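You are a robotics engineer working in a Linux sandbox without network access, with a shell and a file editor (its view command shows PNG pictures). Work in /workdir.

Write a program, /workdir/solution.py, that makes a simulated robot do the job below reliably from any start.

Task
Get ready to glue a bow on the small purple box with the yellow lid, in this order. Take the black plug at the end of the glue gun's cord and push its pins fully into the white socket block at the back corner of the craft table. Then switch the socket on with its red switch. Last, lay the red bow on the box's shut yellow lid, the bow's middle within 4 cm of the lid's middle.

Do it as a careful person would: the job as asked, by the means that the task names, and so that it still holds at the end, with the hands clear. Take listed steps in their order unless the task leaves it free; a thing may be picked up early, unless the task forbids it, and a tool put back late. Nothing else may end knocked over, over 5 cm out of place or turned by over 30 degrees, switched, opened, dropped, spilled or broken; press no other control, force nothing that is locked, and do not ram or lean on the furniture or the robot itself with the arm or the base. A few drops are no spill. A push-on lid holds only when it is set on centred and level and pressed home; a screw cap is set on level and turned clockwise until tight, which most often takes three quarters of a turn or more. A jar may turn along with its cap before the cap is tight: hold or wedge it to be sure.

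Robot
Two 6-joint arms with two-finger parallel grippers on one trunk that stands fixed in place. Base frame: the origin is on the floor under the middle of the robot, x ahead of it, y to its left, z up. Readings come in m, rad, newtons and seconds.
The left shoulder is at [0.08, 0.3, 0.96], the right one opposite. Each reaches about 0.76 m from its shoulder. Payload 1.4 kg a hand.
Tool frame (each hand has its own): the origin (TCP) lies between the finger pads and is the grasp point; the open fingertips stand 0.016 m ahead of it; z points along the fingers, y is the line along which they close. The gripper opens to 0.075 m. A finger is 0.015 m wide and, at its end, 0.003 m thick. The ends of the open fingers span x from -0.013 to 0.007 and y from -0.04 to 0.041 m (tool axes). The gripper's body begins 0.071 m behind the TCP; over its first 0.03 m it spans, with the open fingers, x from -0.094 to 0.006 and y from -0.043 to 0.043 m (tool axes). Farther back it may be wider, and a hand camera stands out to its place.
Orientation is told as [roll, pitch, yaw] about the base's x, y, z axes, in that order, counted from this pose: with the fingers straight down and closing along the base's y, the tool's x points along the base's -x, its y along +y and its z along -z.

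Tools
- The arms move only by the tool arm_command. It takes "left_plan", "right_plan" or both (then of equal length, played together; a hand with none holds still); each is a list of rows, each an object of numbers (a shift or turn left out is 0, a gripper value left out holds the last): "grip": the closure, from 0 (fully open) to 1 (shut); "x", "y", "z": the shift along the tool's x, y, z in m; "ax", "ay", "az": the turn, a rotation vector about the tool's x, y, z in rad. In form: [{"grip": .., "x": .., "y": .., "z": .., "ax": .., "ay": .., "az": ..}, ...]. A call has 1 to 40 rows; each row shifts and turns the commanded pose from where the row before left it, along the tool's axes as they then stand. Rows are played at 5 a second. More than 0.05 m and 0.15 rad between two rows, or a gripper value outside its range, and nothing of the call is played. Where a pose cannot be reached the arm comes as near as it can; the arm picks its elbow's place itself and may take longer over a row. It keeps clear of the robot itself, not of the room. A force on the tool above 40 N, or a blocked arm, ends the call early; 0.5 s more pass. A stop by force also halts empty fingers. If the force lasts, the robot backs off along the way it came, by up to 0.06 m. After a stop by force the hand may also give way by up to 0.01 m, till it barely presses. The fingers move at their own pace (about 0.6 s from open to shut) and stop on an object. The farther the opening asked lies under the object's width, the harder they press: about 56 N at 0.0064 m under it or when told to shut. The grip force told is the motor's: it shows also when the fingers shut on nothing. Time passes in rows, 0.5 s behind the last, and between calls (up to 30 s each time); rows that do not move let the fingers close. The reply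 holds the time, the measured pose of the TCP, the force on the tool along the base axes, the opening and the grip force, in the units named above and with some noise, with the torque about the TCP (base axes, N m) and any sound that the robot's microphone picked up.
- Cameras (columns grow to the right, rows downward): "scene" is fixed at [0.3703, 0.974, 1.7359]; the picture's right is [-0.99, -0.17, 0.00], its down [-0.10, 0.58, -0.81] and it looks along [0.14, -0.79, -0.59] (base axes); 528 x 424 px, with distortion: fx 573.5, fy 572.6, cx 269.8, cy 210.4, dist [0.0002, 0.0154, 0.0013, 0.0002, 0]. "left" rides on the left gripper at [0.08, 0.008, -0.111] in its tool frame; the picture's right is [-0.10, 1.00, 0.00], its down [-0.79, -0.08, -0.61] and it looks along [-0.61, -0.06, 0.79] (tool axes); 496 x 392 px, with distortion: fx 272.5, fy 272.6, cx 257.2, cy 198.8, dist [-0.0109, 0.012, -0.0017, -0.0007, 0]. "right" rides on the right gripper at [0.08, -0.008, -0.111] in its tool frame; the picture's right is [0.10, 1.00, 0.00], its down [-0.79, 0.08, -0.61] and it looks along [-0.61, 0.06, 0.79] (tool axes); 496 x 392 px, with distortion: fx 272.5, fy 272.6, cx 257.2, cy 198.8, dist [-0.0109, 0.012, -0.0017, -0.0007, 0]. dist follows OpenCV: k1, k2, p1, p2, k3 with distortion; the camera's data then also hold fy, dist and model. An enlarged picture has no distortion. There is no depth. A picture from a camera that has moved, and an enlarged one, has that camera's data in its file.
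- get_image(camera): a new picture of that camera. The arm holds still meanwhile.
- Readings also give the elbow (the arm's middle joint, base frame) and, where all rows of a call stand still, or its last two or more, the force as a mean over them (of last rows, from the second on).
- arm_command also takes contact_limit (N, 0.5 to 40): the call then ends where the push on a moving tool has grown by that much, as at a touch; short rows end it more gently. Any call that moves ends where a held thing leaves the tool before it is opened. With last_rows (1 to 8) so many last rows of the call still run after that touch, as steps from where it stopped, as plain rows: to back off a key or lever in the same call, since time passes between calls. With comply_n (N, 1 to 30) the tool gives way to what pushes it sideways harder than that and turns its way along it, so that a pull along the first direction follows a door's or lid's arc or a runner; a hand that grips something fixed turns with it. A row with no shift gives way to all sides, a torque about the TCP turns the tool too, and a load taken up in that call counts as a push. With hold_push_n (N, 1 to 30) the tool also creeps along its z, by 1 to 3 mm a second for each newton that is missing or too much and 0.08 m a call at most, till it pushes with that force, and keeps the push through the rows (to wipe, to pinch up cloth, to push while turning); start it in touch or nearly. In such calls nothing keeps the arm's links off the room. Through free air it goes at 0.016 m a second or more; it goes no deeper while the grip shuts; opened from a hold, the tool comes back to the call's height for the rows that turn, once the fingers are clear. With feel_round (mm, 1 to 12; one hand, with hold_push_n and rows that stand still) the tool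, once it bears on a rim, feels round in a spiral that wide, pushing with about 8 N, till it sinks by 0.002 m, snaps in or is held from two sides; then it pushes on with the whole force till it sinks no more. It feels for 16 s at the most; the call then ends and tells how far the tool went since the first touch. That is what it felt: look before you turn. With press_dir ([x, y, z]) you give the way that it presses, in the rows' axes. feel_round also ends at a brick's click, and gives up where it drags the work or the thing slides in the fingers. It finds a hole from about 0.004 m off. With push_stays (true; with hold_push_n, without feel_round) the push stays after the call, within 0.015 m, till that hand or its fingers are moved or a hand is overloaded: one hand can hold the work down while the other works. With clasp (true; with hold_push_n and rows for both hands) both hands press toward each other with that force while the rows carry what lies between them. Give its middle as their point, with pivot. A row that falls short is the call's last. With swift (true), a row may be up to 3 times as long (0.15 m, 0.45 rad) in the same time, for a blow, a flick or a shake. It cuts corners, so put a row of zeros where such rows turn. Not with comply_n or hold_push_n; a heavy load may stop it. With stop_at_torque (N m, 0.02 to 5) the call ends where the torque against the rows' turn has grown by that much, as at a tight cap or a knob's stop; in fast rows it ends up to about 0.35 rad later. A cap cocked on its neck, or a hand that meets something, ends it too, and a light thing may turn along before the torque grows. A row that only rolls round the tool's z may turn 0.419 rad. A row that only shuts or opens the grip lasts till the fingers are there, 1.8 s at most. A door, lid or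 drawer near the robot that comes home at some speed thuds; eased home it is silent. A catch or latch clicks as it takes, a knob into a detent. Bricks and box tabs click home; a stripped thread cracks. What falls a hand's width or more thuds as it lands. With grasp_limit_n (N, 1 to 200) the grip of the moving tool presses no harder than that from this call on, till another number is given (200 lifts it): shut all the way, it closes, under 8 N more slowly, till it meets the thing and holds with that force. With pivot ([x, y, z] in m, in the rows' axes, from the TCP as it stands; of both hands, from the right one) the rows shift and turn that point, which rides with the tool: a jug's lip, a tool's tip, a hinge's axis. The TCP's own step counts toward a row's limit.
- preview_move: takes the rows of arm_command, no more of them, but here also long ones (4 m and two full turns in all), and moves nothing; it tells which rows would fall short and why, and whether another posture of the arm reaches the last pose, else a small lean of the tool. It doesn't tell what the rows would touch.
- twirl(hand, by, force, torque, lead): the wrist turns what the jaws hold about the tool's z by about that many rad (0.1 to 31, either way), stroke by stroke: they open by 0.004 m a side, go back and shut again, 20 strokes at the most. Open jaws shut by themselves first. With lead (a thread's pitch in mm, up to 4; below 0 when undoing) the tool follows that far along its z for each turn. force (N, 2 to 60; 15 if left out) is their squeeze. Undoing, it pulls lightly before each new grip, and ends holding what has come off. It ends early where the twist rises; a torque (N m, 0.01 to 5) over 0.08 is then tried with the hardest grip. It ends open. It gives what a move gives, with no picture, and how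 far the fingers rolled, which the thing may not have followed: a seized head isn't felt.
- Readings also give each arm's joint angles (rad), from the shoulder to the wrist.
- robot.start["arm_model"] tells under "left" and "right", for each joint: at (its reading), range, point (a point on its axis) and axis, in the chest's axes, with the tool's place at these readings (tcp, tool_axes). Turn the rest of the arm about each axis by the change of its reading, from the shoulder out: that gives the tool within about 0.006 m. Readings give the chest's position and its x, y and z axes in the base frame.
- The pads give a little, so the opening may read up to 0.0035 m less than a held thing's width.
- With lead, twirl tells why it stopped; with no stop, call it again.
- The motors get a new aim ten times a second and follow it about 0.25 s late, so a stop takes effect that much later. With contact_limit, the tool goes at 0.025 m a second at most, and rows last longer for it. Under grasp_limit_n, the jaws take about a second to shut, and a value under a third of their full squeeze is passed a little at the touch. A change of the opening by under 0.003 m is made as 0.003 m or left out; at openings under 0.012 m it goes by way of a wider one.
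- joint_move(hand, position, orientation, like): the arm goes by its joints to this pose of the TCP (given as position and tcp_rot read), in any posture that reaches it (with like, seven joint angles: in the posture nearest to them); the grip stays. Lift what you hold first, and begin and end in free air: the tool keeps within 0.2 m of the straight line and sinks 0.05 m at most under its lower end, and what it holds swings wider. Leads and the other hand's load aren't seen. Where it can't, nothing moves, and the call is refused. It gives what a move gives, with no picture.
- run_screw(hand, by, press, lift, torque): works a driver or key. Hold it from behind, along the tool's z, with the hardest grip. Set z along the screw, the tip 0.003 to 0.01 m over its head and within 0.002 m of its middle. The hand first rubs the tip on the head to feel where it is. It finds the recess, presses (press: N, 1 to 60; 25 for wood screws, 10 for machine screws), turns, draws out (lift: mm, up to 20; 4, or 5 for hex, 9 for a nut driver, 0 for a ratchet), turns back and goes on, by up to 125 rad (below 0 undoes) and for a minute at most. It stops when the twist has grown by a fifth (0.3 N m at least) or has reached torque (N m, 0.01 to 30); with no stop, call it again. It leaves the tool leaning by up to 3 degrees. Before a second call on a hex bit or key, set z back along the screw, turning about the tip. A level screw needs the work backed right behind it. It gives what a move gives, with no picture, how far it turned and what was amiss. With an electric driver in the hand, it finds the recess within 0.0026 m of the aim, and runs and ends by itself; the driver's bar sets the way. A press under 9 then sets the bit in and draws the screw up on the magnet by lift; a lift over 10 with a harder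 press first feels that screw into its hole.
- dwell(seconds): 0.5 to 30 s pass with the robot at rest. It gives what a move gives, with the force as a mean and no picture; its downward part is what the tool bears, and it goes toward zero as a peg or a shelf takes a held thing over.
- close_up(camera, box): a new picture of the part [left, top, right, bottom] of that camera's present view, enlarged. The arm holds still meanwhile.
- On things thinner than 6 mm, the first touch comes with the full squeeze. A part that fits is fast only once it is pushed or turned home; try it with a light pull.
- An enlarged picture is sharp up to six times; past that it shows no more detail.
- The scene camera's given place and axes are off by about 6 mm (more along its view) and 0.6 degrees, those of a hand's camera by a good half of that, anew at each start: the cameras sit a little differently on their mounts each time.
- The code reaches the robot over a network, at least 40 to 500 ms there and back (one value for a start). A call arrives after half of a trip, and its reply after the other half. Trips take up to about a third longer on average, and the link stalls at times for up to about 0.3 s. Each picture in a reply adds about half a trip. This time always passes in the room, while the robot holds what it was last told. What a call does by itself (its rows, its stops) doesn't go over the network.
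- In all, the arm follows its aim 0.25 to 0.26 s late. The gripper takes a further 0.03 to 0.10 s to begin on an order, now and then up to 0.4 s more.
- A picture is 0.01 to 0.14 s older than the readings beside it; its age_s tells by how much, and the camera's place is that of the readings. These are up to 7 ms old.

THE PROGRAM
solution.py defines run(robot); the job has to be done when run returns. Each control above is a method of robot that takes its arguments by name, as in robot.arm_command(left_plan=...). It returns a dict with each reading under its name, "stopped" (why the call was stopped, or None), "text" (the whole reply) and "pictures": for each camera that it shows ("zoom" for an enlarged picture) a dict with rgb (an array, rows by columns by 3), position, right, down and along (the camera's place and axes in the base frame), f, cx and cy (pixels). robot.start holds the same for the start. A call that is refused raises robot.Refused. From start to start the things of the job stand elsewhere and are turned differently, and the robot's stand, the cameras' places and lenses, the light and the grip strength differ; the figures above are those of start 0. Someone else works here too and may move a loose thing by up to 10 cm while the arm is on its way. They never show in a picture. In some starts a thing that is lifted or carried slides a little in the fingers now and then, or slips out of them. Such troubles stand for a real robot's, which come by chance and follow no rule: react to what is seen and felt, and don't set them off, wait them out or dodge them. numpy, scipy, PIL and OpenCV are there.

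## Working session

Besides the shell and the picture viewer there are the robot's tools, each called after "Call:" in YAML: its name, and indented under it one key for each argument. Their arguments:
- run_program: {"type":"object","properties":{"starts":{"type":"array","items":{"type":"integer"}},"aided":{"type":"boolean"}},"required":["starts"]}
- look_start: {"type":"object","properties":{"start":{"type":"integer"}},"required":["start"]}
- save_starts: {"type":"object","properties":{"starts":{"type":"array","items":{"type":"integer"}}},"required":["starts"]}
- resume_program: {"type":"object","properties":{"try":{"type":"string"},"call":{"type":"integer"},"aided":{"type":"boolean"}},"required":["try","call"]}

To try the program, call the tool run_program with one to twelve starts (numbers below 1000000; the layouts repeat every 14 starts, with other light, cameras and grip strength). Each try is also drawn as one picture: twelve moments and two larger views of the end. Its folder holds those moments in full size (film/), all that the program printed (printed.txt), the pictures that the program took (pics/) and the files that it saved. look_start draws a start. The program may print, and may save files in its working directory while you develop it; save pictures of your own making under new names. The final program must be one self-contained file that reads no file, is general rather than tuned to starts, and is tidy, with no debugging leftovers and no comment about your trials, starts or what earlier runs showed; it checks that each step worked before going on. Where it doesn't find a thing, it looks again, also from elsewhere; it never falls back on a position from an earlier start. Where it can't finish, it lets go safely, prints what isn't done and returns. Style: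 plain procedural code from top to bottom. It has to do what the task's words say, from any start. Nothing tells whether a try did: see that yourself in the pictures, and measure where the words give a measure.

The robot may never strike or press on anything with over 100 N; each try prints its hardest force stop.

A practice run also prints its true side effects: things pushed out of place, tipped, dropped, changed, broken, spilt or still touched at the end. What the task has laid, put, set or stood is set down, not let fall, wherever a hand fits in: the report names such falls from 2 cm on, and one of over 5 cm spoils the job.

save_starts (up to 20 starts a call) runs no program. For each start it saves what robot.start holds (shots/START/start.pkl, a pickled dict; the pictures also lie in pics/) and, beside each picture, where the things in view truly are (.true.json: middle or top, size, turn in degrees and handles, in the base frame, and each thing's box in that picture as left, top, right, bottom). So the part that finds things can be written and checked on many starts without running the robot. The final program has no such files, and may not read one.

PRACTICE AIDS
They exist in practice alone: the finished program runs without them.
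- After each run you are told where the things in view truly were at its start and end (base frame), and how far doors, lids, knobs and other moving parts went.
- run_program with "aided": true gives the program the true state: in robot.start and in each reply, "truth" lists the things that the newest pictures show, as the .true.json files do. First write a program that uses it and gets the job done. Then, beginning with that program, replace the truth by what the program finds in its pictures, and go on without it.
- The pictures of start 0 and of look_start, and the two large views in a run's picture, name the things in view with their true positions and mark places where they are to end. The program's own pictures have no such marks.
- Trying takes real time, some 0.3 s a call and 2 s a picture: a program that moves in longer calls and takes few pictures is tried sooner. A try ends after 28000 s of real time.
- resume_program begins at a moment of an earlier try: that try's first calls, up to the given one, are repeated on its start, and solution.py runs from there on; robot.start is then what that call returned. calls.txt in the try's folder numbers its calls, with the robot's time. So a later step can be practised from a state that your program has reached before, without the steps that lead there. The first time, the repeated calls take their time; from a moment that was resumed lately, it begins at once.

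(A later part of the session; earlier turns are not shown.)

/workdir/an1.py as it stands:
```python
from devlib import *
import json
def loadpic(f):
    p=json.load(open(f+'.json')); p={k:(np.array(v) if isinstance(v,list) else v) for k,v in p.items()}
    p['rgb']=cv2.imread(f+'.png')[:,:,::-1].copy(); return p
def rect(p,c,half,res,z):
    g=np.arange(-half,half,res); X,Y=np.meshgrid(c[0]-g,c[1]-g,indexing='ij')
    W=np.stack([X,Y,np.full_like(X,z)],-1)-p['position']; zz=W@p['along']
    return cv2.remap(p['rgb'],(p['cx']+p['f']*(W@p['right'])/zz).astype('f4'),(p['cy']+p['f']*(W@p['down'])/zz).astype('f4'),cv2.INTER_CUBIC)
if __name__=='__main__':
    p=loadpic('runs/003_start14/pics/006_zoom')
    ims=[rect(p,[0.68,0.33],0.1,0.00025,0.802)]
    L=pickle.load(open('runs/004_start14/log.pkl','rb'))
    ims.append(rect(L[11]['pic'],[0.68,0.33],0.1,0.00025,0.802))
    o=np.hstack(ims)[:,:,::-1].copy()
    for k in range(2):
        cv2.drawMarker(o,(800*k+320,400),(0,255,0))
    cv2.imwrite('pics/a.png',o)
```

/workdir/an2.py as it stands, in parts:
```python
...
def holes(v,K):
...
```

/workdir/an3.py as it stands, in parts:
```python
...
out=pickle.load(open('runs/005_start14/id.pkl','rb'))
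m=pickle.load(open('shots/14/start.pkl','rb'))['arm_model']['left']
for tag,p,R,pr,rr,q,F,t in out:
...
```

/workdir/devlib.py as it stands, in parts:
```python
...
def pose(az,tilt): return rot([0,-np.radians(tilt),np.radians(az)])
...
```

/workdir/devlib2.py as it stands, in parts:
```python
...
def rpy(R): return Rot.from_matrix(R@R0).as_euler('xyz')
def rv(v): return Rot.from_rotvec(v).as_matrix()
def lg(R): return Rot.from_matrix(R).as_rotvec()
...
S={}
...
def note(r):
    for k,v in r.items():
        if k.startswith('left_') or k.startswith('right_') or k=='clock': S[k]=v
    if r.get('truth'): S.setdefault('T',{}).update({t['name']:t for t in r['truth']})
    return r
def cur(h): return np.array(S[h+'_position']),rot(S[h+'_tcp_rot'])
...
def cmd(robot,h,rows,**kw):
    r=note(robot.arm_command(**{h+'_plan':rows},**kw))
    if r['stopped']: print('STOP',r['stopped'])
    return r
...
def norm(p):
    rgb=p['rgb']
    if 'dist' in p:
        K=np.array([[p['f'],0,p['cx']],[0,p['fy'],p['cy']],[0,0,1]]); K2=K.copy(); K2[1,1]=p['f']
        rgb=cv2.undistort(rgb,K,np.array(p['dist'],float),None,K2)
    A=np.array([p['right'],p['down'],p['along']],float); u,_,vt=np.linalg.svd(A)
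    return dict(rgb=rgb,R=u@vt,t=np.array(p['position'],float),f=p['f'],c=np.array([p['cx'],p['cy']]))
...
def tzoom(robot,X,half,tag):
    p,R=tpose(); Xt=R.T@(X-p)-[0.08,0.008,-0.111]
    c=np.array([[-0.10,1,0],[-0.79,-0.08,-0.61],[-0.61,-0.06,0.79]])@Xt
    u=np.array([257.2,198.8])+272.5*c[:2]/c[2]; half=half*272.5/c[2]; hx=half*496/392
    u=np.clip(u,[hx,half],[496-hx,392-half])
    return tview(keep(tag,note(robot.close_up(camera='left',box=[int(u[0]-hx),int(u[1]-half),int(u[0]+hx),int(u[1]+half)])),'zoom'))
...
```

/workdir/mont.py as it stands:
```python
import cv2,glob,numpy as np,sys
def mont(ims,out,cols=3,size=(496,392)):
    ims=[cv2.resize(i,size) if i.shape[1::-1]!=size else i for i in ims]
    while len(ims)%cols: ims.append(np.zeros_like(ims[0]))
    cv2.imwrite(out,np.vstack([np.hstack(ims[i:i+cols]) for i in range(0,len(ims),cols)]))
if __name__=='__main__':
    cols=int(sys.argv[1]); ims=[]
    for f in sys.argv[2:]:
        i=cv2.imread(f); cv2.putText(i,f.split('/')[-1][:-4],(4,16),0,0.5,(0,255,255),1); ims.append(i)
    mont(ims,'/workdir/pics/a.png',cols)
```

View /workdir/pics/a.png

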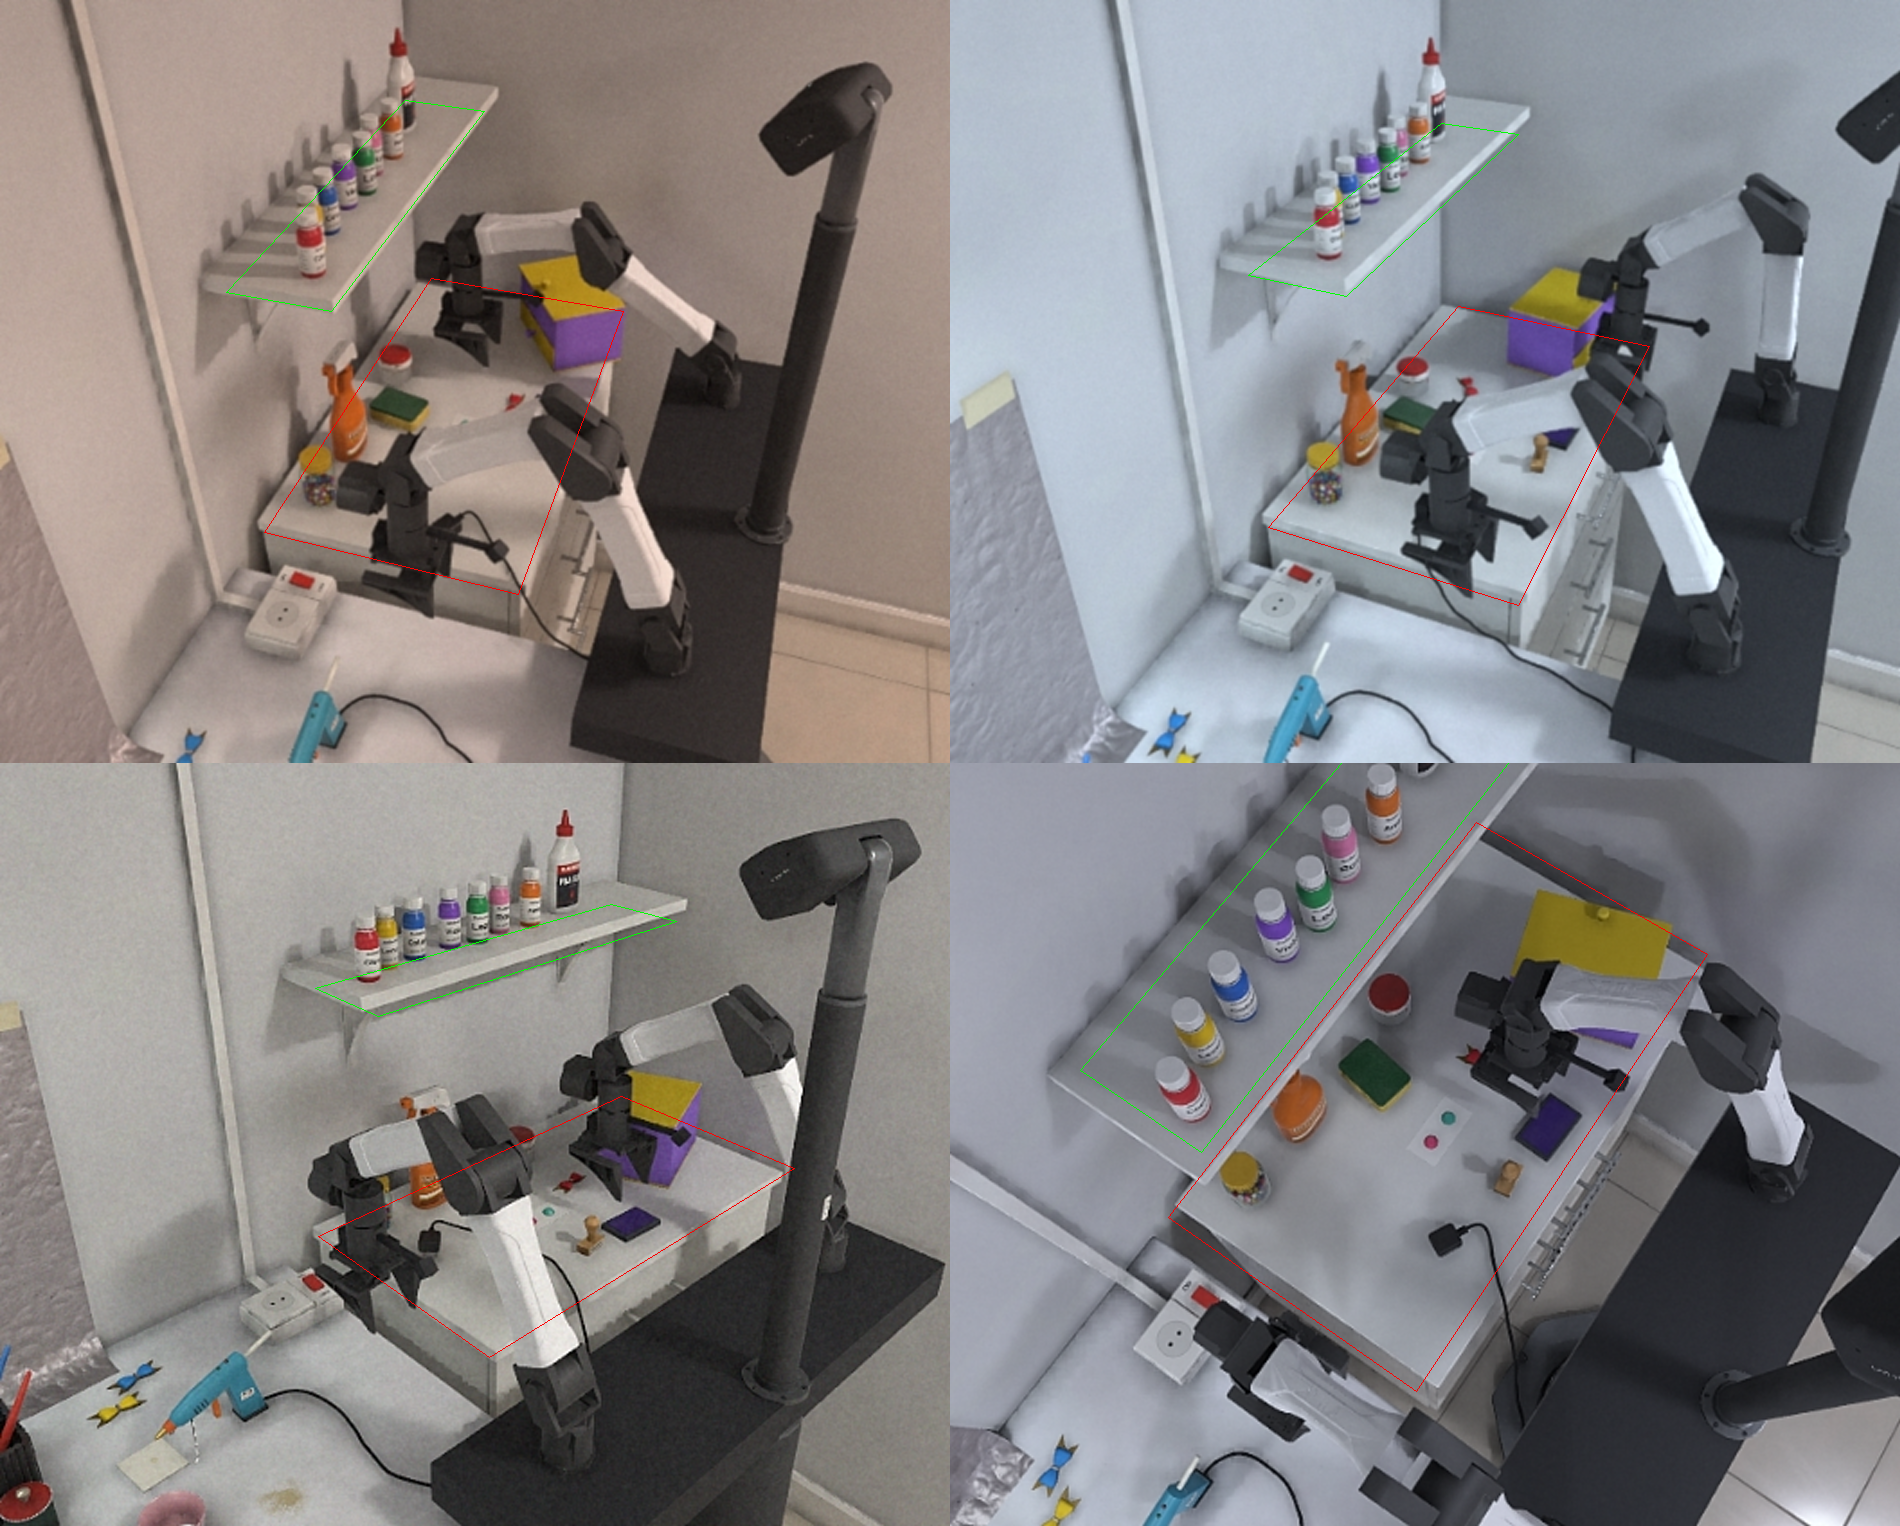

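```bash
cd /workdir; cat > ctl.py <<'E'
JOINTS=[0,1,3,4,5,6]
STIFF=np.array([80.,80,80,10,10,10])
BAND=np.array([4.5,17,14,11,5,5])/1000
ARM={}
def setup(model,chest=(0,0,0.96)):
    for h in ('left','right'):
        m=model[h]; ax=np.array(m['axis'])[JOINTS]
        ARM[h]=dict(at=np.array(m['at'])[JOINTS],lim=np.array(m['range'])[JOINTS],pt=np.array(m['point'])[JOINTS]+chest,
                    ax=ax/np.linalg.norm(ax,axis=1)[:,None],tcp=np.array(m['tcp'])+chest,R=Rot.from_matrix(np.array(m['tool_axes']).T).as_matrix())
def fk(h,q):
    a=ARM[h]; R=np.eye(3); t=np.zeros(3); P=[]; Z=[]
    for p,z,Ri in zip(a['pt'],a['ax'],rv(a['ax']*(q-a['at'])[:,None])):
        P.append(R@p+t); Z.append(R@z); t=R@(p-Ri@p)+t; R=R@Ri
    p=R@a['tcp']+t; Z=np.array(Z)
    return p,R@a['R'],np.vstack([np.cross(Z,p-np.array(P)).T,Z.T])
def ik(h,p,R,q):
    lim=ARM[h]['lim']
    for i in range(60):
        pp,RR,Jm=fk(h,q); e=np.r_[p-pp,lg(R@RR.T)]
        if np.linalg.norm(e)<1e-6: break
        d=np.linalg.solve(Jm.T@Jm+1e-5*np.eye(6),Jm.T@e)
        q=np.clip(q+d*min(1,0.4/np.abs(d).max()),lim[:,0],lim[:,1])
    return q,np.linalg.norm(e)<1e-4
def joints(h): return ik(h,*cur(h),np.array(S[h+'_joint angles'])[JOINTS])[0]
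AIM={}
def sync(robot,h):
    p,R=cur(h); q=joints(h)
    note(robot.joint_move(hand=h,position=list(p),orientation=list(rpy(R)))); AIM[h]=q
def play(robot,h,q1,n=1,**kw):
    q0=AIM[h]; n=max(n,int(np.ceil(np.abs(q1-q0).max()/0.07))); p,R,_=fk(h,q0); rows=[]
    for i in range(1,n+1):
        p1,R1,_=fk(h,q0+(q1-q0)*i/n)
        rows.append(dict(zip(['x','y','z','ax','ay','az'],map(float,np.r_[R.T@(p1-p),lg(R.T@R1)])))); p,R=p1,R1
    r=cmd(robot,h,rows,**kw); AIM[h]=joints(h) if r['stopped'] else q1
    return r
def nudge(robot,h,p,R,load=np.zeros(6),n=1):
    q=joints(h); qd,ok=ik(h,p,R,q); e=qd-q; s=np.sign(e); lag=AIM[h]-q
    push=np.where(np.abs(e)>0.0007,s*np.clip(s*lag,0.7*BAND,1.6*BAND),np.clip(lag,-0.7*BAND,0.7*BAND))
    return play(robot,h,qd+push,n)
def wrench(h):
    q=joints(h); return np.linalg.solve(fk(h,q)[2].T,STIFF*(AIM[h]-q))
E
cat > body.py <<'E'
def run(robot):
    r=note(robot.dwell(seconds=0.5)); K=np.array([0.68,0.35,0.802]); h='left'
    setup(MODEL); sync(robot,h)
    def rep(tag):
        pp,RR=cur(h); print(tag,'err',np.round((pp-p)*1000,1),np.round(np.degrees(lg(RR@R.T)),1),'lag',np.round((AIM[h]-joints(h))*1000),'F',S['left_force'],S['left_ft_torque'])
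    def truth():
        tzoom(robot,K+[0,0,0.02],0.04,'in'); t=S['T']['glue gun plug']; print('   TRUE',t['centre'],t['yaw'],t['tilt'],t['foot_top_z']); return np.array(t['centre'])
    p,R=cur(h); c=truth(); p=p+np.array([0.68,0.35,0.83])-c
    for i in range(5): nudge(robot,h,p,R); rep('hover')
    c=truth(); p=cur(h)[0]+np.array([0.68,0.35,0.83])-c
    for i in range(3): nudge(robot,h,p,R); rep('hover')
    for k in range(9):
        p=p-[0,0,0.003]
        nudge(robot,h,p,R); rep(f'down {k}')
        if k%2==0: truth()
E
python3 - <<'E'
import pickle
open('/workdir/model.py','w').write('MODEL='+repr(pickle.load(open('/workdir/shots/14/start.pkl','rb'))['arm_model'])+'\n')
E
cat devlib2.py ctl.py model.py body.py > solution.py
```

```text
(no output)
```

Call:
resume_program:
  try: "006_start14"
  call: 31
  aided: true

```text
start 14: the program ran to its end; ended at 50 s after 26 calls; force stops 0; side effects: glue gun plug is still touched; picture: runs/008_start14/film.png
truly, at the start (base frame, m): glue gun plug middle [0.576, 0.032, 0.841], turned -101.0 degrees; table socket middle [0.68, 0.35, 0.791], turned -90.0 degrees; socket switch middle [0.68, 0.282, 0.803], turned to -11.0 degrees (shut -11.0, open 11.0); bow middle [0.523, -0.25, 0.825], turned 162.0 degrees; keepsake box middle [0.516, -0.433, 0.882], turned 171.0 degrees; glue gun cord middle [0.324, 0.332, 0.78]; ink pad middle [0.415, -0.2, 0.827], turned -93.0 degrees; hot glue stick middle [0.54, 0.47, 0.867], slid to 0.0 (shut 0.0, open 0.049); rubber stamp middle [0.42, -0.1, 0.851], turned -82.0 degrees; keepsake box drawer middle [0.519, -0.415, 0.842], slid to 0.0 (shut 0.0, open 0.095); keepsake box lid middle [0.517, -0.429, 0.948], turned to -0.0 degrees (shut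 0.0, open 110.0); glue gun middle [0.54, 0.554, 0.815], turned 90.0 degrees; glue gun trigger middle [0.54, 0.547, 0.807], turned to -0.0 degrees (shut 0.0, open 24.0); top craft chest drawer middle [0.502, -0.18, 0.697], slid to 0.0 (shut 0.0, open 0.353); stick-on gem middle [0.545, -0.13, 0.825], turned -90.0 degrees; backing card middle [0.545, -0.107, 0.82], turned -90.0 degrees
truly, at the end (base frame, m): glue gun plug middle [0.68, 0.35, 0.811], turned -90.0 degrees; table socket middle [0.68, 0.35, 0.791], turned -90.0 degrees; socket switch middle [0.68, 0.282, 0.803], turned to -11.0 degrees (shut -11.0, open 11.0); bow middle [0.523, -0.25, 0.825], turned 162.0 degrees; keepsake box middle [0.516, -0.433, 0.882], turned 171.0 degrees; hot glue stick middle [0.54, 0.47, 0.867], slid to 0.0 (shut 0.0, open 0.049); ink pad middle [0.415, -0.2, 0.827], turned -93.0 degrees; glue gun middle [0.54, 0.554, 0.815], turned 90.0 degrees; bead jar middle [0.72, 0.12, 0.866], turned -90.0 degrees; bow middle [0.716, 0.58, 0.765], turned -81.0 degrees; keepsake box lid middle [0.517, -0.429, 0.948], turned to -0.0 degrees (shut 0.0, open 110.0); bead jar lid middle [0.72, 0.12, 0.909], turned -90.0 degrees; rubber stamp middle [0.42, -0.1, 0.851], turned -82.0 degrees; keepsake box drawer middle [0.519, -0.415, 0.842], slid to 0.0 (shut 0.0, open 0.095); stick-on gem middle [0.545, -0.13, 0.825], turned -90.0 degrees; glue gun cord middle [0.353, 0.414, 0.769]
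truly, parts that move: socket switch turns from -11 (shut) to 11 (open) degrees: -11 at the start, -11 to -11 on the way, -11 at the end; hot glue stick slides from 0 (shut) to 49 (open) mm: 0 at the start, 0 to 0 on the way, 0 at the end; keepsake box drawer slides from 0 (shut) to 95 (open) mm: 0 at the start, 0 to 0 on the way, 0 at the end; keepsake box lid turns from 0 (shut) to 110 (open) degrees: -0 at the start, -0 to -0 on the way, -0 at the end; glue gun trigger turns from 0 (shut) to 24 (open) degrees: -0 at the start, -0 to -0 on the way, -0 at the end; top craft chest drawer slides from 0 (shut) to 353 (open) mm: 0 at the start, 0 to 0 on the way, 0 at the end
   TRUE [0.678, 0.352, 0.847] -90.0 1 [0.825, 0.869]
hover err [-1.8  0.3 -2. ] [ 0.   0.3 -0.2] lag [ 4. 14. -0. -5.  7.  8.] F [0.7, 0.7, 2.4] [0.01, 0.1, -0.01]
hover err [-2.7 -1.1 -5. ] [-0.3  0.9  0.2] lag [  4.   9. -11.  -1.   8.   2.] F [-15.4, -0.7, -1.1] [0.03, -0.08, -0.06]
hover err [1.4 0.4 3.4] [ 0.1 -0.1  0.3] lag [  2. -14.   5. -20.   2.  -6.] F [-2.7, 0.0, -2.1] [-0.07, -0.03, -0.02]
hover err [0.7 2.1 0.7] [ 0.1 -0.1  0. ] lag [  0. -17.  17. -21.  -2.  -3.] F [5.7, 1.0, -1.3] [0.01, 0.01, 0.07]
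hover err [-1.8 -0.1 -5.2] [0.  0.5 0. ] lag [  3. -20.   7. -12.   3.   4.] F [9.4, 1.2, -1.8] [0.0, 0.04, 0.02]
   TRUE [0.677, 0.351, 0.824] -90.0 1 [0.802, 0.846]
hover err [-2.6  0.6 -2.4] [ 0.   0.9 -0. ] lag [ 4.  8. -5. -8.  2.  6.] F [-2.8, 0.2, 0.2] [-0.02, 0.07, -0.06]
hover err [-0.7 -0.6 -1.7] [-0.1  0.3 -0.1] lag [  3. -16.  13. -14.  -2.   6.] F [3.2, 1.1, -0.2] [0.01, -0.01, 0.01]
hover err [-0.7 -0.2 -1.7] [0.  0.3 0. ] lag [  3. -19.  17. -20.   3.   4.] F [3.5, 0.5, -1.9] [0.0, 0.04, -0.02]
down 0 err [-1.  -0.8 -1.7] [-0.1  0.3  0. ] lag [  1. -21.  15. -19.  -4.   2.] F [-0.4, -1.1, -1.4] [0.02, 0.02, -0.05]
   TRUE [0.68, 0.349, 0.826] -90.0 1 [0.804, 0.848]
down 1 err [-0.8  1.5 -3.3] [-0.  -0.1  0.2] lag [-1. 14. -4.  1. -4. -4.] F [4.3, -0.3, 1.4] [-0.02, 0.07, 0.02]
down 2 err [-1.5 -0.2 -0.5] [ 0.1  0.1 -0. ] lag [  3.  21. -24.  14.  -5.  -2.] F [-5.3, 0.6, -0.5] [-0.06, -0.06, -0.04]
   TRUE [0.68, 0.349, 0.821] -90.0 1 [0.8, 0.843]
down 3 err [-0.  -0.6 -0.5] [-0.1  0.6  0.2] lag [  1.  10.  -0. -30.  -8.  -1.] F [8.7, 1.2, 2.5] [0.01, 0.21, -0.05]
down 4 err [-0.6  1.2  2.8] [0.  0.1 0.1] lag [ -1.  -7.  12. -26.  -8.  -3.] F [7.0, 0.6, 0.7] [0.03, 0.2, 0.07]
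   TRUE [0.68, 0.35, 0.818] -90.0 1 [0.796, 0.84]
down 5 err [-0.8 -0.4  3.4] [ 0.1 -0.2 -0. ] lag [  2.  24.   1. -14.  -4.  -3.] F [8.7, 1.2, 4.3] [-0.07, 0.22, 0.01]
down 6 err [-1.3  1.2  5.6] [ 0.1 -0.1  0.2] lag [ -2.  39. -17. -20.  -6.  -3.] F [-12.1, -1.8, 4.0] [0.01, -0.01, 0.06]
   TRUE [0.68, 0.35, 0.817] -90.0 1 [0.795, 0.839]
down 7 err [-1.1  0.   8.3] [-0.   0.1 -0. ] lag [  4.  42. -11. -39.  -5.  -3.] F [-11.9, -0.3, 3.8] [-0.07, 0.09, -0.03]
down 8 err [-1.2 -0.3  5.1] [ 0.2 -0.   0.2] lag [  2.  40.   5. -26.  -2.  -4.] F [-12.7, -1.2, 5.8] [-0.02, 0.05, -0.02]
   TRUE [0.68, 0.35, 0.811] -90.0 1 [0.789, 0.833]
```

```bash
cd /workdir; d=$(ls -d runs/* | tail -1); cat $d/printed.txt | head -20; python3 mont.py 3 $(ls $d/pics/*zoom.png | tail -6)
```

```text
   TRUE [0.678, 0.352, 0.847] -90.0 1 [0.825, 0.869]
hover err [-1.8  0.3 -2. ] [ 0.   0.3 -0.2] lag [ 4. 14. -0. -5.  7.  8.] F [0.7, 0.7, 2.4] [0.01, 0.1, -0.01]
hover err [-2.7 -1.1 -5. ] [-0.3  0.9  0.2] lag [  4.   9. -11.  -1.   8.   2.] F [-15.4, -0.7, -1.1] [0.03, -0.08, -0.06]
hover err [1.4 0.4 3.4] [ 0.1 -0.1  0.3] lag [  2. -14.   5. -20.   2.  -6.] F [-2.7, 0.0, -2.1] [-0.07, -0.03, -0.02]
hover err [0.7 2.1 0.7] [ 0.1 -0.1  0. ] lag [  0. -17.  17. -21.  -2.  -3.] F [5.7, 1.0, -1.3] [0.01, 0.01, 0.07]
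hover err [-1.8 -0.1 -5.2] [0.  0.5 0. ] lag [  3. -20.   7. -12.   3.   4.] F [9.4, 1.2, -1.8] [0.0, 0.04, 0.02]
   TRUE [0.677, 0.351, 0.824] -90.0 1 [0.802, 0.846]
hover err [-2.6  0.6 -2.4] [ 0.   0.9 -0. ] lag [ 4.  8. -5. -8.  2.  6.] F [-2.8, 0.2, 0.2] [-0.02, 0.07, -0.06]
hover err [-0.7 -0.6 -1.7] [-0.1  0.3 -0.1] lag [  3. -16.  13. -14.  -2.   6.] F [3.2, 1.1, -0.2] [0.01, -0.01, 0.01]
hover err [-0.7 -0.2 -1.7] [0.  0.3 0. ] lag [  3. -19.  17. -20.   3.   4.] F [3.5, 0.5, -1.9] [0.0, 0.04, -0.02]
down 0 err [-1.  -0.8 -1.7] [-0.1  0.3  0. ] lag [  1. -21.  15. -19.  -4.   2.] F [-0.4, -1.1, -1.4] [0.02, 0.02, -0.05]
   TRUE [0.68, 0.349, 0.826] -90.0 1 [0.804, 0.848]
down 1 err [-0.8  1.5 -3.3] [-0.  -0.1  0.2] lag [-1. 14. -4.  1. -4. -4.] F [4.3, -0.3, 1.4] [-0.02, 0.07, 0.02]
down 2 err [-1.5 -0.2 -0.5] [ 0.1  0.1 -0. ] lag [  3.  21. -24.  14.  -5.  -2.] F [-5.3, 0.6, -0.5] [-0.06, -0.06, -0.04]
   TRUE [0.68, 0.349, 0.821] -90.0 1 [0.8, 0.843]
down 3 err [-0.  -0.6 -0.5] [-0.1  0.6  0.2] lag [  1.  10.  -0. -30.  -8.  -1.] F [8.7, 1.2, 2.5] [0.01, 0.21, -0.05]
down 4 err [-0.6  1.2  2.8] [0.  0.1 0.1] lag [ -1.  -7.  12. -26.  -8.  -3.] F [7.0, 0.6, 0.7] [0.03, 0.2, 0.07]
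   TRUE [0.68, 0.35, 0.818] -90.0 1 [0.796, 0.84]
down 5 err [-0.8 -0.4  3.4] [ 0.1 -0.2 -0. ] lag [  2.  24.   1. -14.  -4.  -3.] F [8.7, 1.2, 4.3] [-0.07, 0.22, 0.01]
down 6 err [-1.3  1.2  5.6] [ 0.1 -0.1  0.2] lag [ -2.  39. -17. -20.  -6.  -3.] F [-12.1, -1.8, 4.0] [0.01, -0.01, 0.06]
```

View /workdir/pics/a.png

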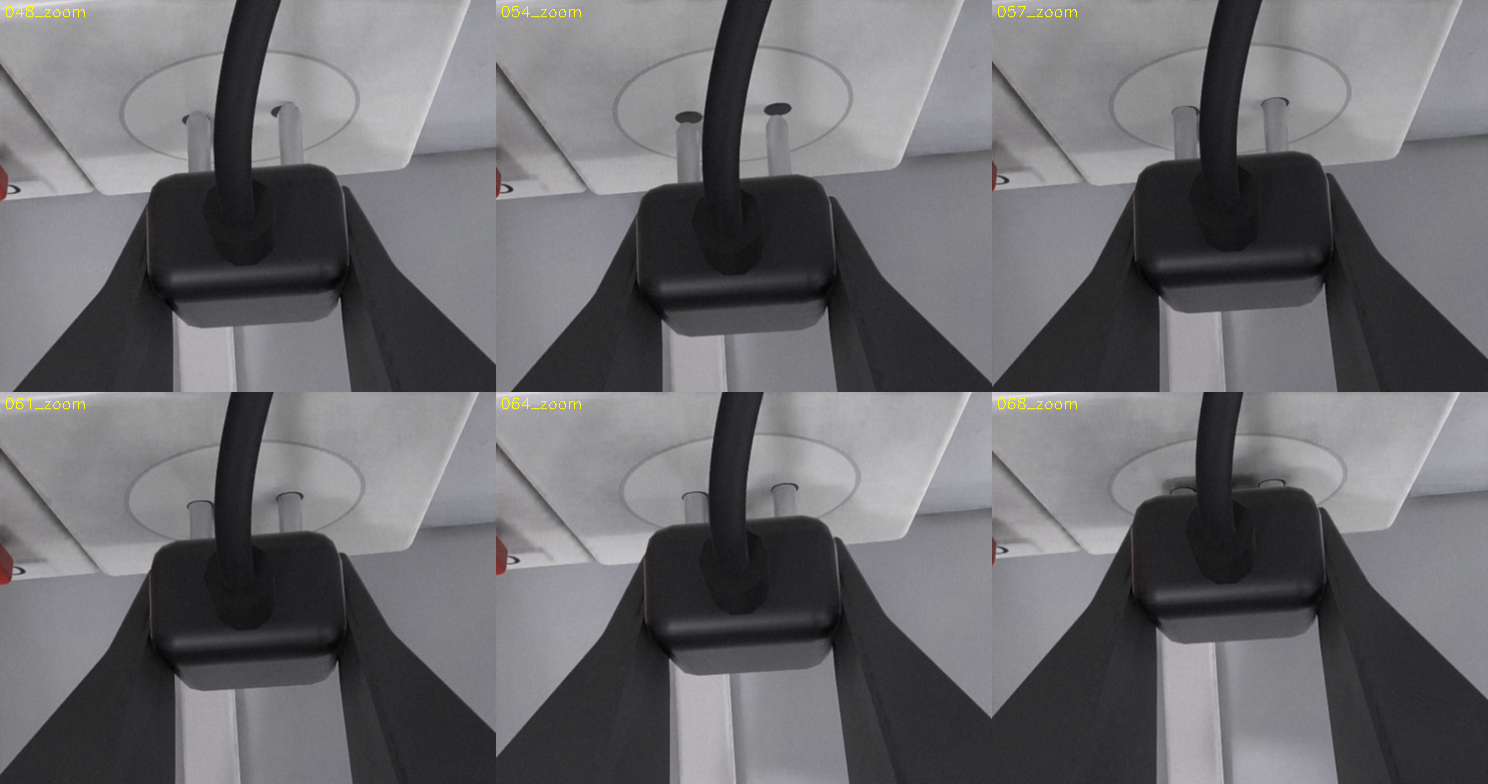

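```bash
cd /workdir; cat >> body.py <<'E'
    for F in [4,7,10,13,16,20,24,28,10,0]:
        q=joints(h); pp,RR=cur(h); pt=np.r_[p[:2],pp[2]-0.001]; qd,_=ik(h,pt,R,q)
        Jm=fk(h,qd)[2]
        play(robot,h,qd+Jm.T@[0,0,-F,0,0,0]/STIFF,3); r=cmd(robot,h,[{}]*4); rep(f'push {F}'); print('   mean',r.get('left_mean force'),'mine',np.round(-wrench(h),2),'z',r['left_position'][2]); truth()
    r=cmd(robot,h,[{'grip':0.2}]); truth()
    pp,RR=cur(h); play(robot,h,ik(h,pp+[-0.03,0,0.06],RR,joints(h))[0],4); truth()
    out=[]; q0=AIM[h].copy()
    for j,(st,n) in enumerate([(0.0015,8),(0.005,8),(0.005,8),(0.004,8),(0.003,6)]):
        for k in [1]*n+[-1]*2*n+[1]*n:
            q=AIM[h].copy(); q[j]+=k*st; play(robot,h,q); out.append((j,q,joints(h)))
    pickle.dump(out,open('id.pkl','wb'))
E
cat devlib2.py ctl.py model.py body.py > solution.py
```

```text
(no output)
```

Call:
resume_program:
  try: "006_start14"
  call: 31
  aided: true

```text
start 14: the program ran to its end; ended at 237 s after 212 calls; force stops 0; side effects: none; picture: runs/009_start14/film.png
truly, at the start (base frame, m): glue gun plug middle [0.576, 0.032, 0.841], turned -101.0 degrees; table socket middle [0.68, 0.35, 0.791], turned -90.0 degrees; socket switch middle [0.68, 0.282, 0.803], turned to -11.0 degrees (shut -11.0, open 11.0); bow middle [0.523, -0.25, 0.825], turned 162.0 degrees; keepsake box middle [0.516, -0.433, 0.882], turned 171.0 degrees; glue gun cord middle [0.324, 0.332, 0.78]; ink pad middle [0.415, -0.2, 0.827], turned -93.0 degrees; hot glue stick middle [0.54, 0.47, 0.867], slid to 0.0 (shut 0.0, open 0.049); rubber stamp middle [0.42, -0.1, 0.851], turned -82.0 degrees; keepsake box drawer middle [0.519, -0.415, 0.842], slid to 0.0 (shut 0.0, open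 0.095); keepsake box lid middle [0.517, -0.429, 0.948], turned to -0.0 degrees (shut 0.0, open 110.0); glue gun middle [0.54, 0.554, 0.815], turned 90.0 degrees; glue gun trigger middle [0.54, 0.547, 0.807], turned to -0.0 degrees (shut 0.0, open 24.0); top craft chest drawer middle [0.502, -0.18, 0.697], slid to 0.0 (shut 0.0, open 0.353); stick-on gem middle [0.545, -0.13, 0.825], turned -90.0 degrees; backing card middle [0.545, -0.107, 0.82], turned -90.0 degrees
truly, at the end (base frame, m): glue gun plug middle [0.68, 0.35, 0.806], turned -90.0 degrees; table socket middle [0.68, 0.35, 0.791], turned -90.0 degrees; socket switch middle [0.68, 0.282, 0.803], turned to -11.0 degrees (shut -11.0, open 11.0); bow middle [0.523, -0.25, 0.825], turned 162.0 degrees; keepsake box middle [0.516, -0.433, 0.882], turned 171.0 degrees; hot glue stick middle [0.54, 0.47, 0.867], slid to 0.0 (shut 0.0, open 0.049); ink pad middle [0.415, -0.2, 0.827], turned -93.0 degrees; glue gun middle [0.54, 0.554, 0.815], turned 90.0 degrees; bead jar middle [0.72, 0.12, 0.866], turned -90.0 degrees; bead jar lid middle [0.72, 0.12, 0.909], turned -90.0 degrees; keepsake box lid middle [0.517, -0.429, 0.948], turned to -0.0 degrees (shut 0.0, open 110.0); bow middle [0.716, 0.58, 0.765], turned -81.0 degrees; rubber stamp middle [0.42, -0.1, 0.851], turned -82.0 degrees; keepsake box drawer middle [0.519, -0.415, 0.842], slid to 0.0 (shut 0.0, open 0.095); glue gun cord middle [0.353, 0.414, 0.768]; stick-on gem middle [0.545, -0.13, 0.825], turned -90.0 degrees
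truly, parts that move: socket switch turns from -11 (shut) to 11 (open) degrees: -11 at the start, -11 to -11 on the way, -11 at the end; hot glue stick slides from 0 (shut) to 49 (open) mm: 0 at the start, 0 to 0 on the way, 0 at the end; keepsake box drawer slides from 0 (shut) to 95 (open) mm: 0 at the start, 0 to 0 on the way, 0 at the end; keepsake box lid turns from 0 (shut) to 110 (open) degrees: -0 at the start, -0 to -0 on the way, -0 at the end; glue gun trigger turns from 0 (shut) to 24 (open) degrees: -0 at the start, -0 to -0 on the way, -0 at the end; top craft chest drawer slides from 0 (shut) to 353 (open) mm: 0 at the start, 0 to 0 on the way, 0 at the end
21, -0.34, 9.02] mine [-10.78  -0.85   9.13   0.16  -2.37   0.07] z 0.8272
   TRUE [0.68, 0.35, 0.81] -90.0 1 [0.789, 0.832]
STOP stopped in row 3 (left hand): the arm was blocked; the commanded pose is now the measured one
push 13 err [-0.4  0.6  6.1] [-0.1 -0.1  0.3] lag [-0.  0.  0. -1. -0. -0.] F [-2.5, -0.9, 0.7] [-0.02, -0.06, 0.01]
   mean [-2.87, -0.24, 1.2] mine [ 0.18  0.02  0.09 -0.    0.05 -0.  ] z 0.8318
   TRUE [0.68, 0.35, 0.81] -90.0 1 [0.788, 0.832]
STOP stopped in row 3 (left hand): the arm was blocked; the commanded pose is now the measured one
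push 16 err [-0.4  1.3  5.5] [-0.1  0.2  0.3] lag [ 0.  0.  0. -1. -0.  0.] F [-4.2, -0.4, 0.7] [0.01, -0.08, 0.06]
   mean [-4.32, -0.39, 1.66] mine [ 0.28  0.02  0.13 -0.01  0.08 -0.  ] z 0.8312
   TRUE [0.68, 0.35, 0.81] -90.0 1 [0.788, 0.831]
STOP stopped in row 4 (left hand): the arm was blocked; the commanded pose is now the measured one
push 20 err [-0.9  0.5  4.7] [-0.  -0.3  0.3] lag [-0. -1.  5. -6. -0.  0.] F [-9.5, -0.2, 0.5] [0.02, -0.1, 0.02]
   mean [-9.46, -0.64, 0.29] mine [ 4.55  0.37  0.68 -0.08  1.09 -0.02] z 0.8304
   TRUE [0.68, 0.35, 0.809] -90.0 1 [0.788, 0.831]
STOP stopped in row 5 (left hand): the arm was blocked; the commanded pose is now the measured one
push 24 err [-1.   0.9  4.1] [-0.1 -0.3  0.3] lag [-0. -3.  8. -9. -0.  0.] F [-12.7, -0.5, 1.3] [0.02, -0.1, 0.02]
   mean [-13.04, -1.11, 0.24] mine [ 7.56  0.63  1.   -0.13  1.78 -0.03] z 0.8298
   TRUE [0.68, 0.35, 0.809] -90.0 1 [0.787, 0.83]
STOP stopped in row 6 (left hand): the arm was blocked (hand on something outside); the commanded pose is now the measured one
push 28 err [-1.   0.7  0.4] [-0.4 -0.1  0.5] lag [ -1.  -8.  21. -21.  -2.  -1.] F [-9.4, -0.7, 1.9] [-0.05, -0.05, 0.01]
   mean [-8.62, -0.71, 2.67] mine [20.54  1.64  2.25 -0.33  4.76 -0.07] z 0.8261
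   TRUE [0.68, 0.35, 0.806] -90.0 0 [0.784, 0.827]
push 10 err [-2.1 -0.1 -4.4] [-0.4  1.1  0.4] lag [  1.  63.  64. 104.   1.  -7.] F [-4.5, -0.5, 11.9] [-0.05, -0.05, -0.01]
   mean [-4.25, -0.15, 11.95] mine [20.16  1.66 11.53 -0.39  4.63 -0.03] z 0.8213
   TRUE [0.68, 0.35, 0.806] -90.0 1 [0.784, 0.827]
push 0 err [ 0.2  0.8 -0.3] [-0.4  0.5  0.2] lag [  2.  -3.  32. -38.   3.  -5.] F [-0.8, 0.9, 6.2] [-0.09, 0.0, 0.04]
   mean [-0.6, 0.13, 6.4] mine [28.54  2.83  4.81 -0.63  6.96 -0.17] z 0.8254
   TRUE [0.68, 0.35, 0.806] -90.0 1 [0.784, 0.827]
   TRUE [0.68, 0.35, 0.806] -90.0 1 [0.784, 0.827]
   TRUE [0.68, 0.35, 0.806] -90.0 1 [0.784, 0.827]
```

```bash
cd /workdir; d=$(ls -d runs/* | tail -1); grep -A3 -B1 'push 4' $d/printed.txt;  python3 mont.py 3 $(ls $d/pics/*zoom.png | tail -3); python3 - $d <<'E'
import pickle,sys,numpy as np,cv2
out=pickle.load(open(sys.argv[1]+'/id.pkl','rb'))
a=cv2.imread('/workdir/pics/a.png'); im=np.full((300,a.shape[1],3),255,'u1')
for j in range(5):
    D=np.array([(c[j],q[j]) for jj,c,q in out if jj==j]); D-=D[-1,0]; sc=135/np.abs(D).max()
    P=np.int32(np.c_[150+297*j+D[:,0]*sc,150-D[:,1]*sc]); cv2.polylines(im,[P],False,(255,0,0))
    for u in P: cv2.circle(im,tuple(u),2,(0,0,255),-1)
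    cv2.line(im,(297*j+15,285),(297*j+285,15),(180,180,180)); cv2.putText(im,f'j{j+1} +-{135/sc*1000:.0f}mrad',(297*j+5,20),0,0.5,(0,0,0))
cv2.imwrite('/workdir/pics/a.png',np.vstack([a,im]))
E
```

```text
   TRUE [0.68, 0.35, 0.812] -90.0 1 [0.79, 0.834]
push 4 err [-0.7  0.4  5.8] [-0.   0.1  0.2] lag [ 0. 31. 16. 51. -1. -2.] F [5.5, 1.4, 4.8] [-0.02, 0.08, 0.06]
   mean [5.89, 0.55, 5.08] mine [-2.32 -0.17  3.86  0.03 -0.49  0.04] z 0.8315
   TRUE [0.68, 0.35, 0.811] -90.0 1 [0.79, 0.833]
push 7 err [-1.1 -0.3  3.7] [0.  0.1 0.2] lag [-1. 55. 24. 94. -2. -2.] F [3.8, 1.0, 7.5] [-0.02, 0.07, 0.03]
```

View /workdir/pics/a.png

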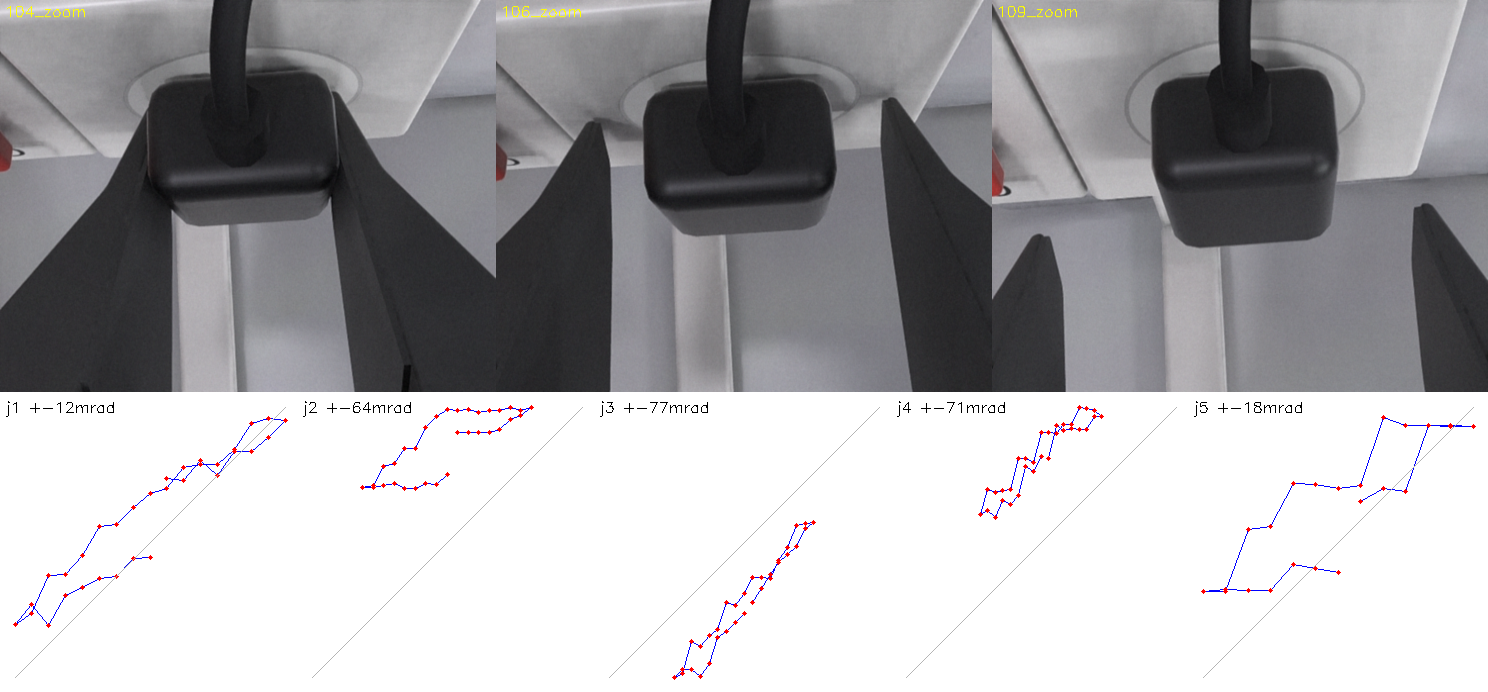

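```bash
cd /workdir
cat > feas.py <<'E'
from devlib import *
exec(open('ctl.py').read())
import json
setup(pickle.load(open('shots/0/start.pkl','rb'))['arm_model'])
def ok(h,p,az,t):
    q,o=ik(h,np.array(p),pose(az,t),np.array([0,0.7,1.4,0.6,1.57,0])); lim=ARM[h]['lim'].copy(); lim[2,0]=0.45
    return np.min(np.minimum(q-lim[:,0],lim[:,1]-q)) if o else -9
for s in range(14):
    T={}
    for c in ['scene','left','right']:
        for t in json.load(open(f'shots/{s}/pics/000_{c}.true.json'))['things']: T.setdefault(t['name'],t)
    P=T['glue gun plug']; sx=T['table socket']['centre'][0]
    for az in [(P['yaw']+90+180)%360-180,(P['yaw']-90+180)%360-180]:
        m=[ok('left',np.array(P['centre'])+[0,0,0.016],az,t) for t in (0,10,20,30,35,40,45,50)]
        if max(m)>0: print(s,'plug sx',sx,'az',az,'toward' if abs((az-P['yaw']-90+180)%360-180)<1 else 'away  ',' '.join(f'{x:5.2f}' if x>0 else '  -  ' for x in m))
    B=T['bow']
    for az in [B['yaw'],(B['yaw']+360)%360-180]:
        m=[ok('right',np.array(B['centre'])+[0,0,0.012],az,t) for t in (0,10,20,30,35,40,45,50)]
        if max(m)>0: print(s,'                                                                              bow az',az,' '.join(f'{x:5.2f}' if x>0 else '  -  ' for x in m))
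E
python3 feas.py
```

```text
0 plug sx 0.68 az -11.0 toward   -     -     -    0.30  0.55  0.74  0.89  1.02
0                                                                               bow az -18.0  0.23  0.57  0.86  1.14  1.26  1.15  1.06  0.97
1 plug sx 0.68 az -5.0 toward  0.35  0.63  0.90  1.17  1.07  0.97  0.88  0.79
1                                                                               bow az -18.0   -    0.34  0.74  1.02  1.14  1.21  1.16  1.12
2 plug sx 0.63 az 62.0 toward  0.40  0.32  0.24  0.15  0.10  0.04   -     -  
2 plug sx 0.63 az -118.0 away    0.45  0.51  0.54  0.56  0.56  0.52  0.48  0.43
2                                                                               bow az -4.0  0.33  0.65  0.94  1.23  1.12  1.02  0.92  0.83
3 plug sx 0.63 az 62.0 toward  0.52  0.55  0.55  0.48  0.44  0.39  0.34  0.27
3 plug sx 0.63 az -118.0 away    0.49  0.42  0.34  0.24  0.19  0.13  0.06   -  
3                                                                               bow az 95.0  0.65  0.68  0.61  0.53  0.49  0.44  0.39  0.33
3                                                                               bow az -85.0  0.45  0.37  0.28  0.17  0.12  0.05   -     -  
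4 plug sx 0.68 az -16.0 away    0.19  0.55  0.85  1.15  1.20  1.09  0.98  0.89
4                                                                               bow az -55.0   -     -     -     -     -    0.17  0.31  0.42
5 plug sx 0.63 az -107.0 toward  0.49  0.51  0.52  0.48  0.44  0.39  0.34  0.28
5 plug sx 0.63 az 73.0 away    0.49  0.42  0.34  0.25  0.20  0.14  0.08  0.00
5                                                                               bow az 48.0  0.30  0.58  0.82  1.06  1.14  1.08  1.01  0.95
6 plug sx 0.58 az -34.0 toward  0.26  0.59  0.89  1.18  1.13  1.03  0.92  0.83
6                                                                               bow az 121.0  0.26  0.17  0.07   -     -     -     -     -  
6                                                                               bow az -59.0  0.70  0.78  0.82  0.75  0.72  0.68  0.64  0.59
7 plug sx 0.68 az -116.0 toward  0.21  0.15  0.05   -     -     -     -     -  
7 plug sx 0.68 az 64.0 away    0.12  0.19  0.23  0.24  0.24  0.23  0.21  0.18
7                                                                               bow az -45.0  0.62  0.78  0.94  1.00  0.94  0.88  0.83  0.78
8 plug sx 0.68 az -43.0 toward  0.43  0.69  0.95  1.06  0.96  0.86  0.77  0.68
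9 plug sx 0.63 az -36.0 away    0.40  0.68  0.95  1.08  0.97  0.87  0.78  0.69
9                                                                               bow az -8.0  0.39  0.67  0.93  1.20  1.10  1.01  0.92  0.83
10 plug sx 0.58 az -18.0 toward   -     -    0.61  0.95  1.09  1.22  1.27  1.16
10                                                                               bow az -10.0   -    0.43  0.76  1.06  1.18  1.19  1.14  1.09
11 plug sx 0.63 az -47.0 away     -     -    0.58  0.90  1.04  1.16  1.17  1.13
11                                                                               bow az -78.0  0.34  0.36  0.37  0.35  0.33  0.31  0.27  0.22
11                                                                               bow az 102.0  0.37  0.34  0.29  0.21  0.16  0.09  0.01   -  
12 plug sx 0.63 az -72.0 toward   -     -    0.48  0.79  0.92  1.03  1.01  0.95
12                                                                               bow az 102.0  0.42  0.39  0.34  0.26  0.21  0.15  0.07   -  
12                                                                               bow az -78.0  0.39  0.42  0.42  0.41  0.39  0.37  0.33  0.28
13 plug sx 0.58 az 68.0 toward  0.46  0.45  0.42  0.36  0.31  0.26  0.20  0.14
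13 plug sx 0.58 az -112.0 away    0.45  0.45  0.43  0.38  0.33  0.28  0.22  0.16
13                                                                               bow az -20.0  0.39  0.64  0.88  1.12  1.16  1.09  1.01  0.93
```

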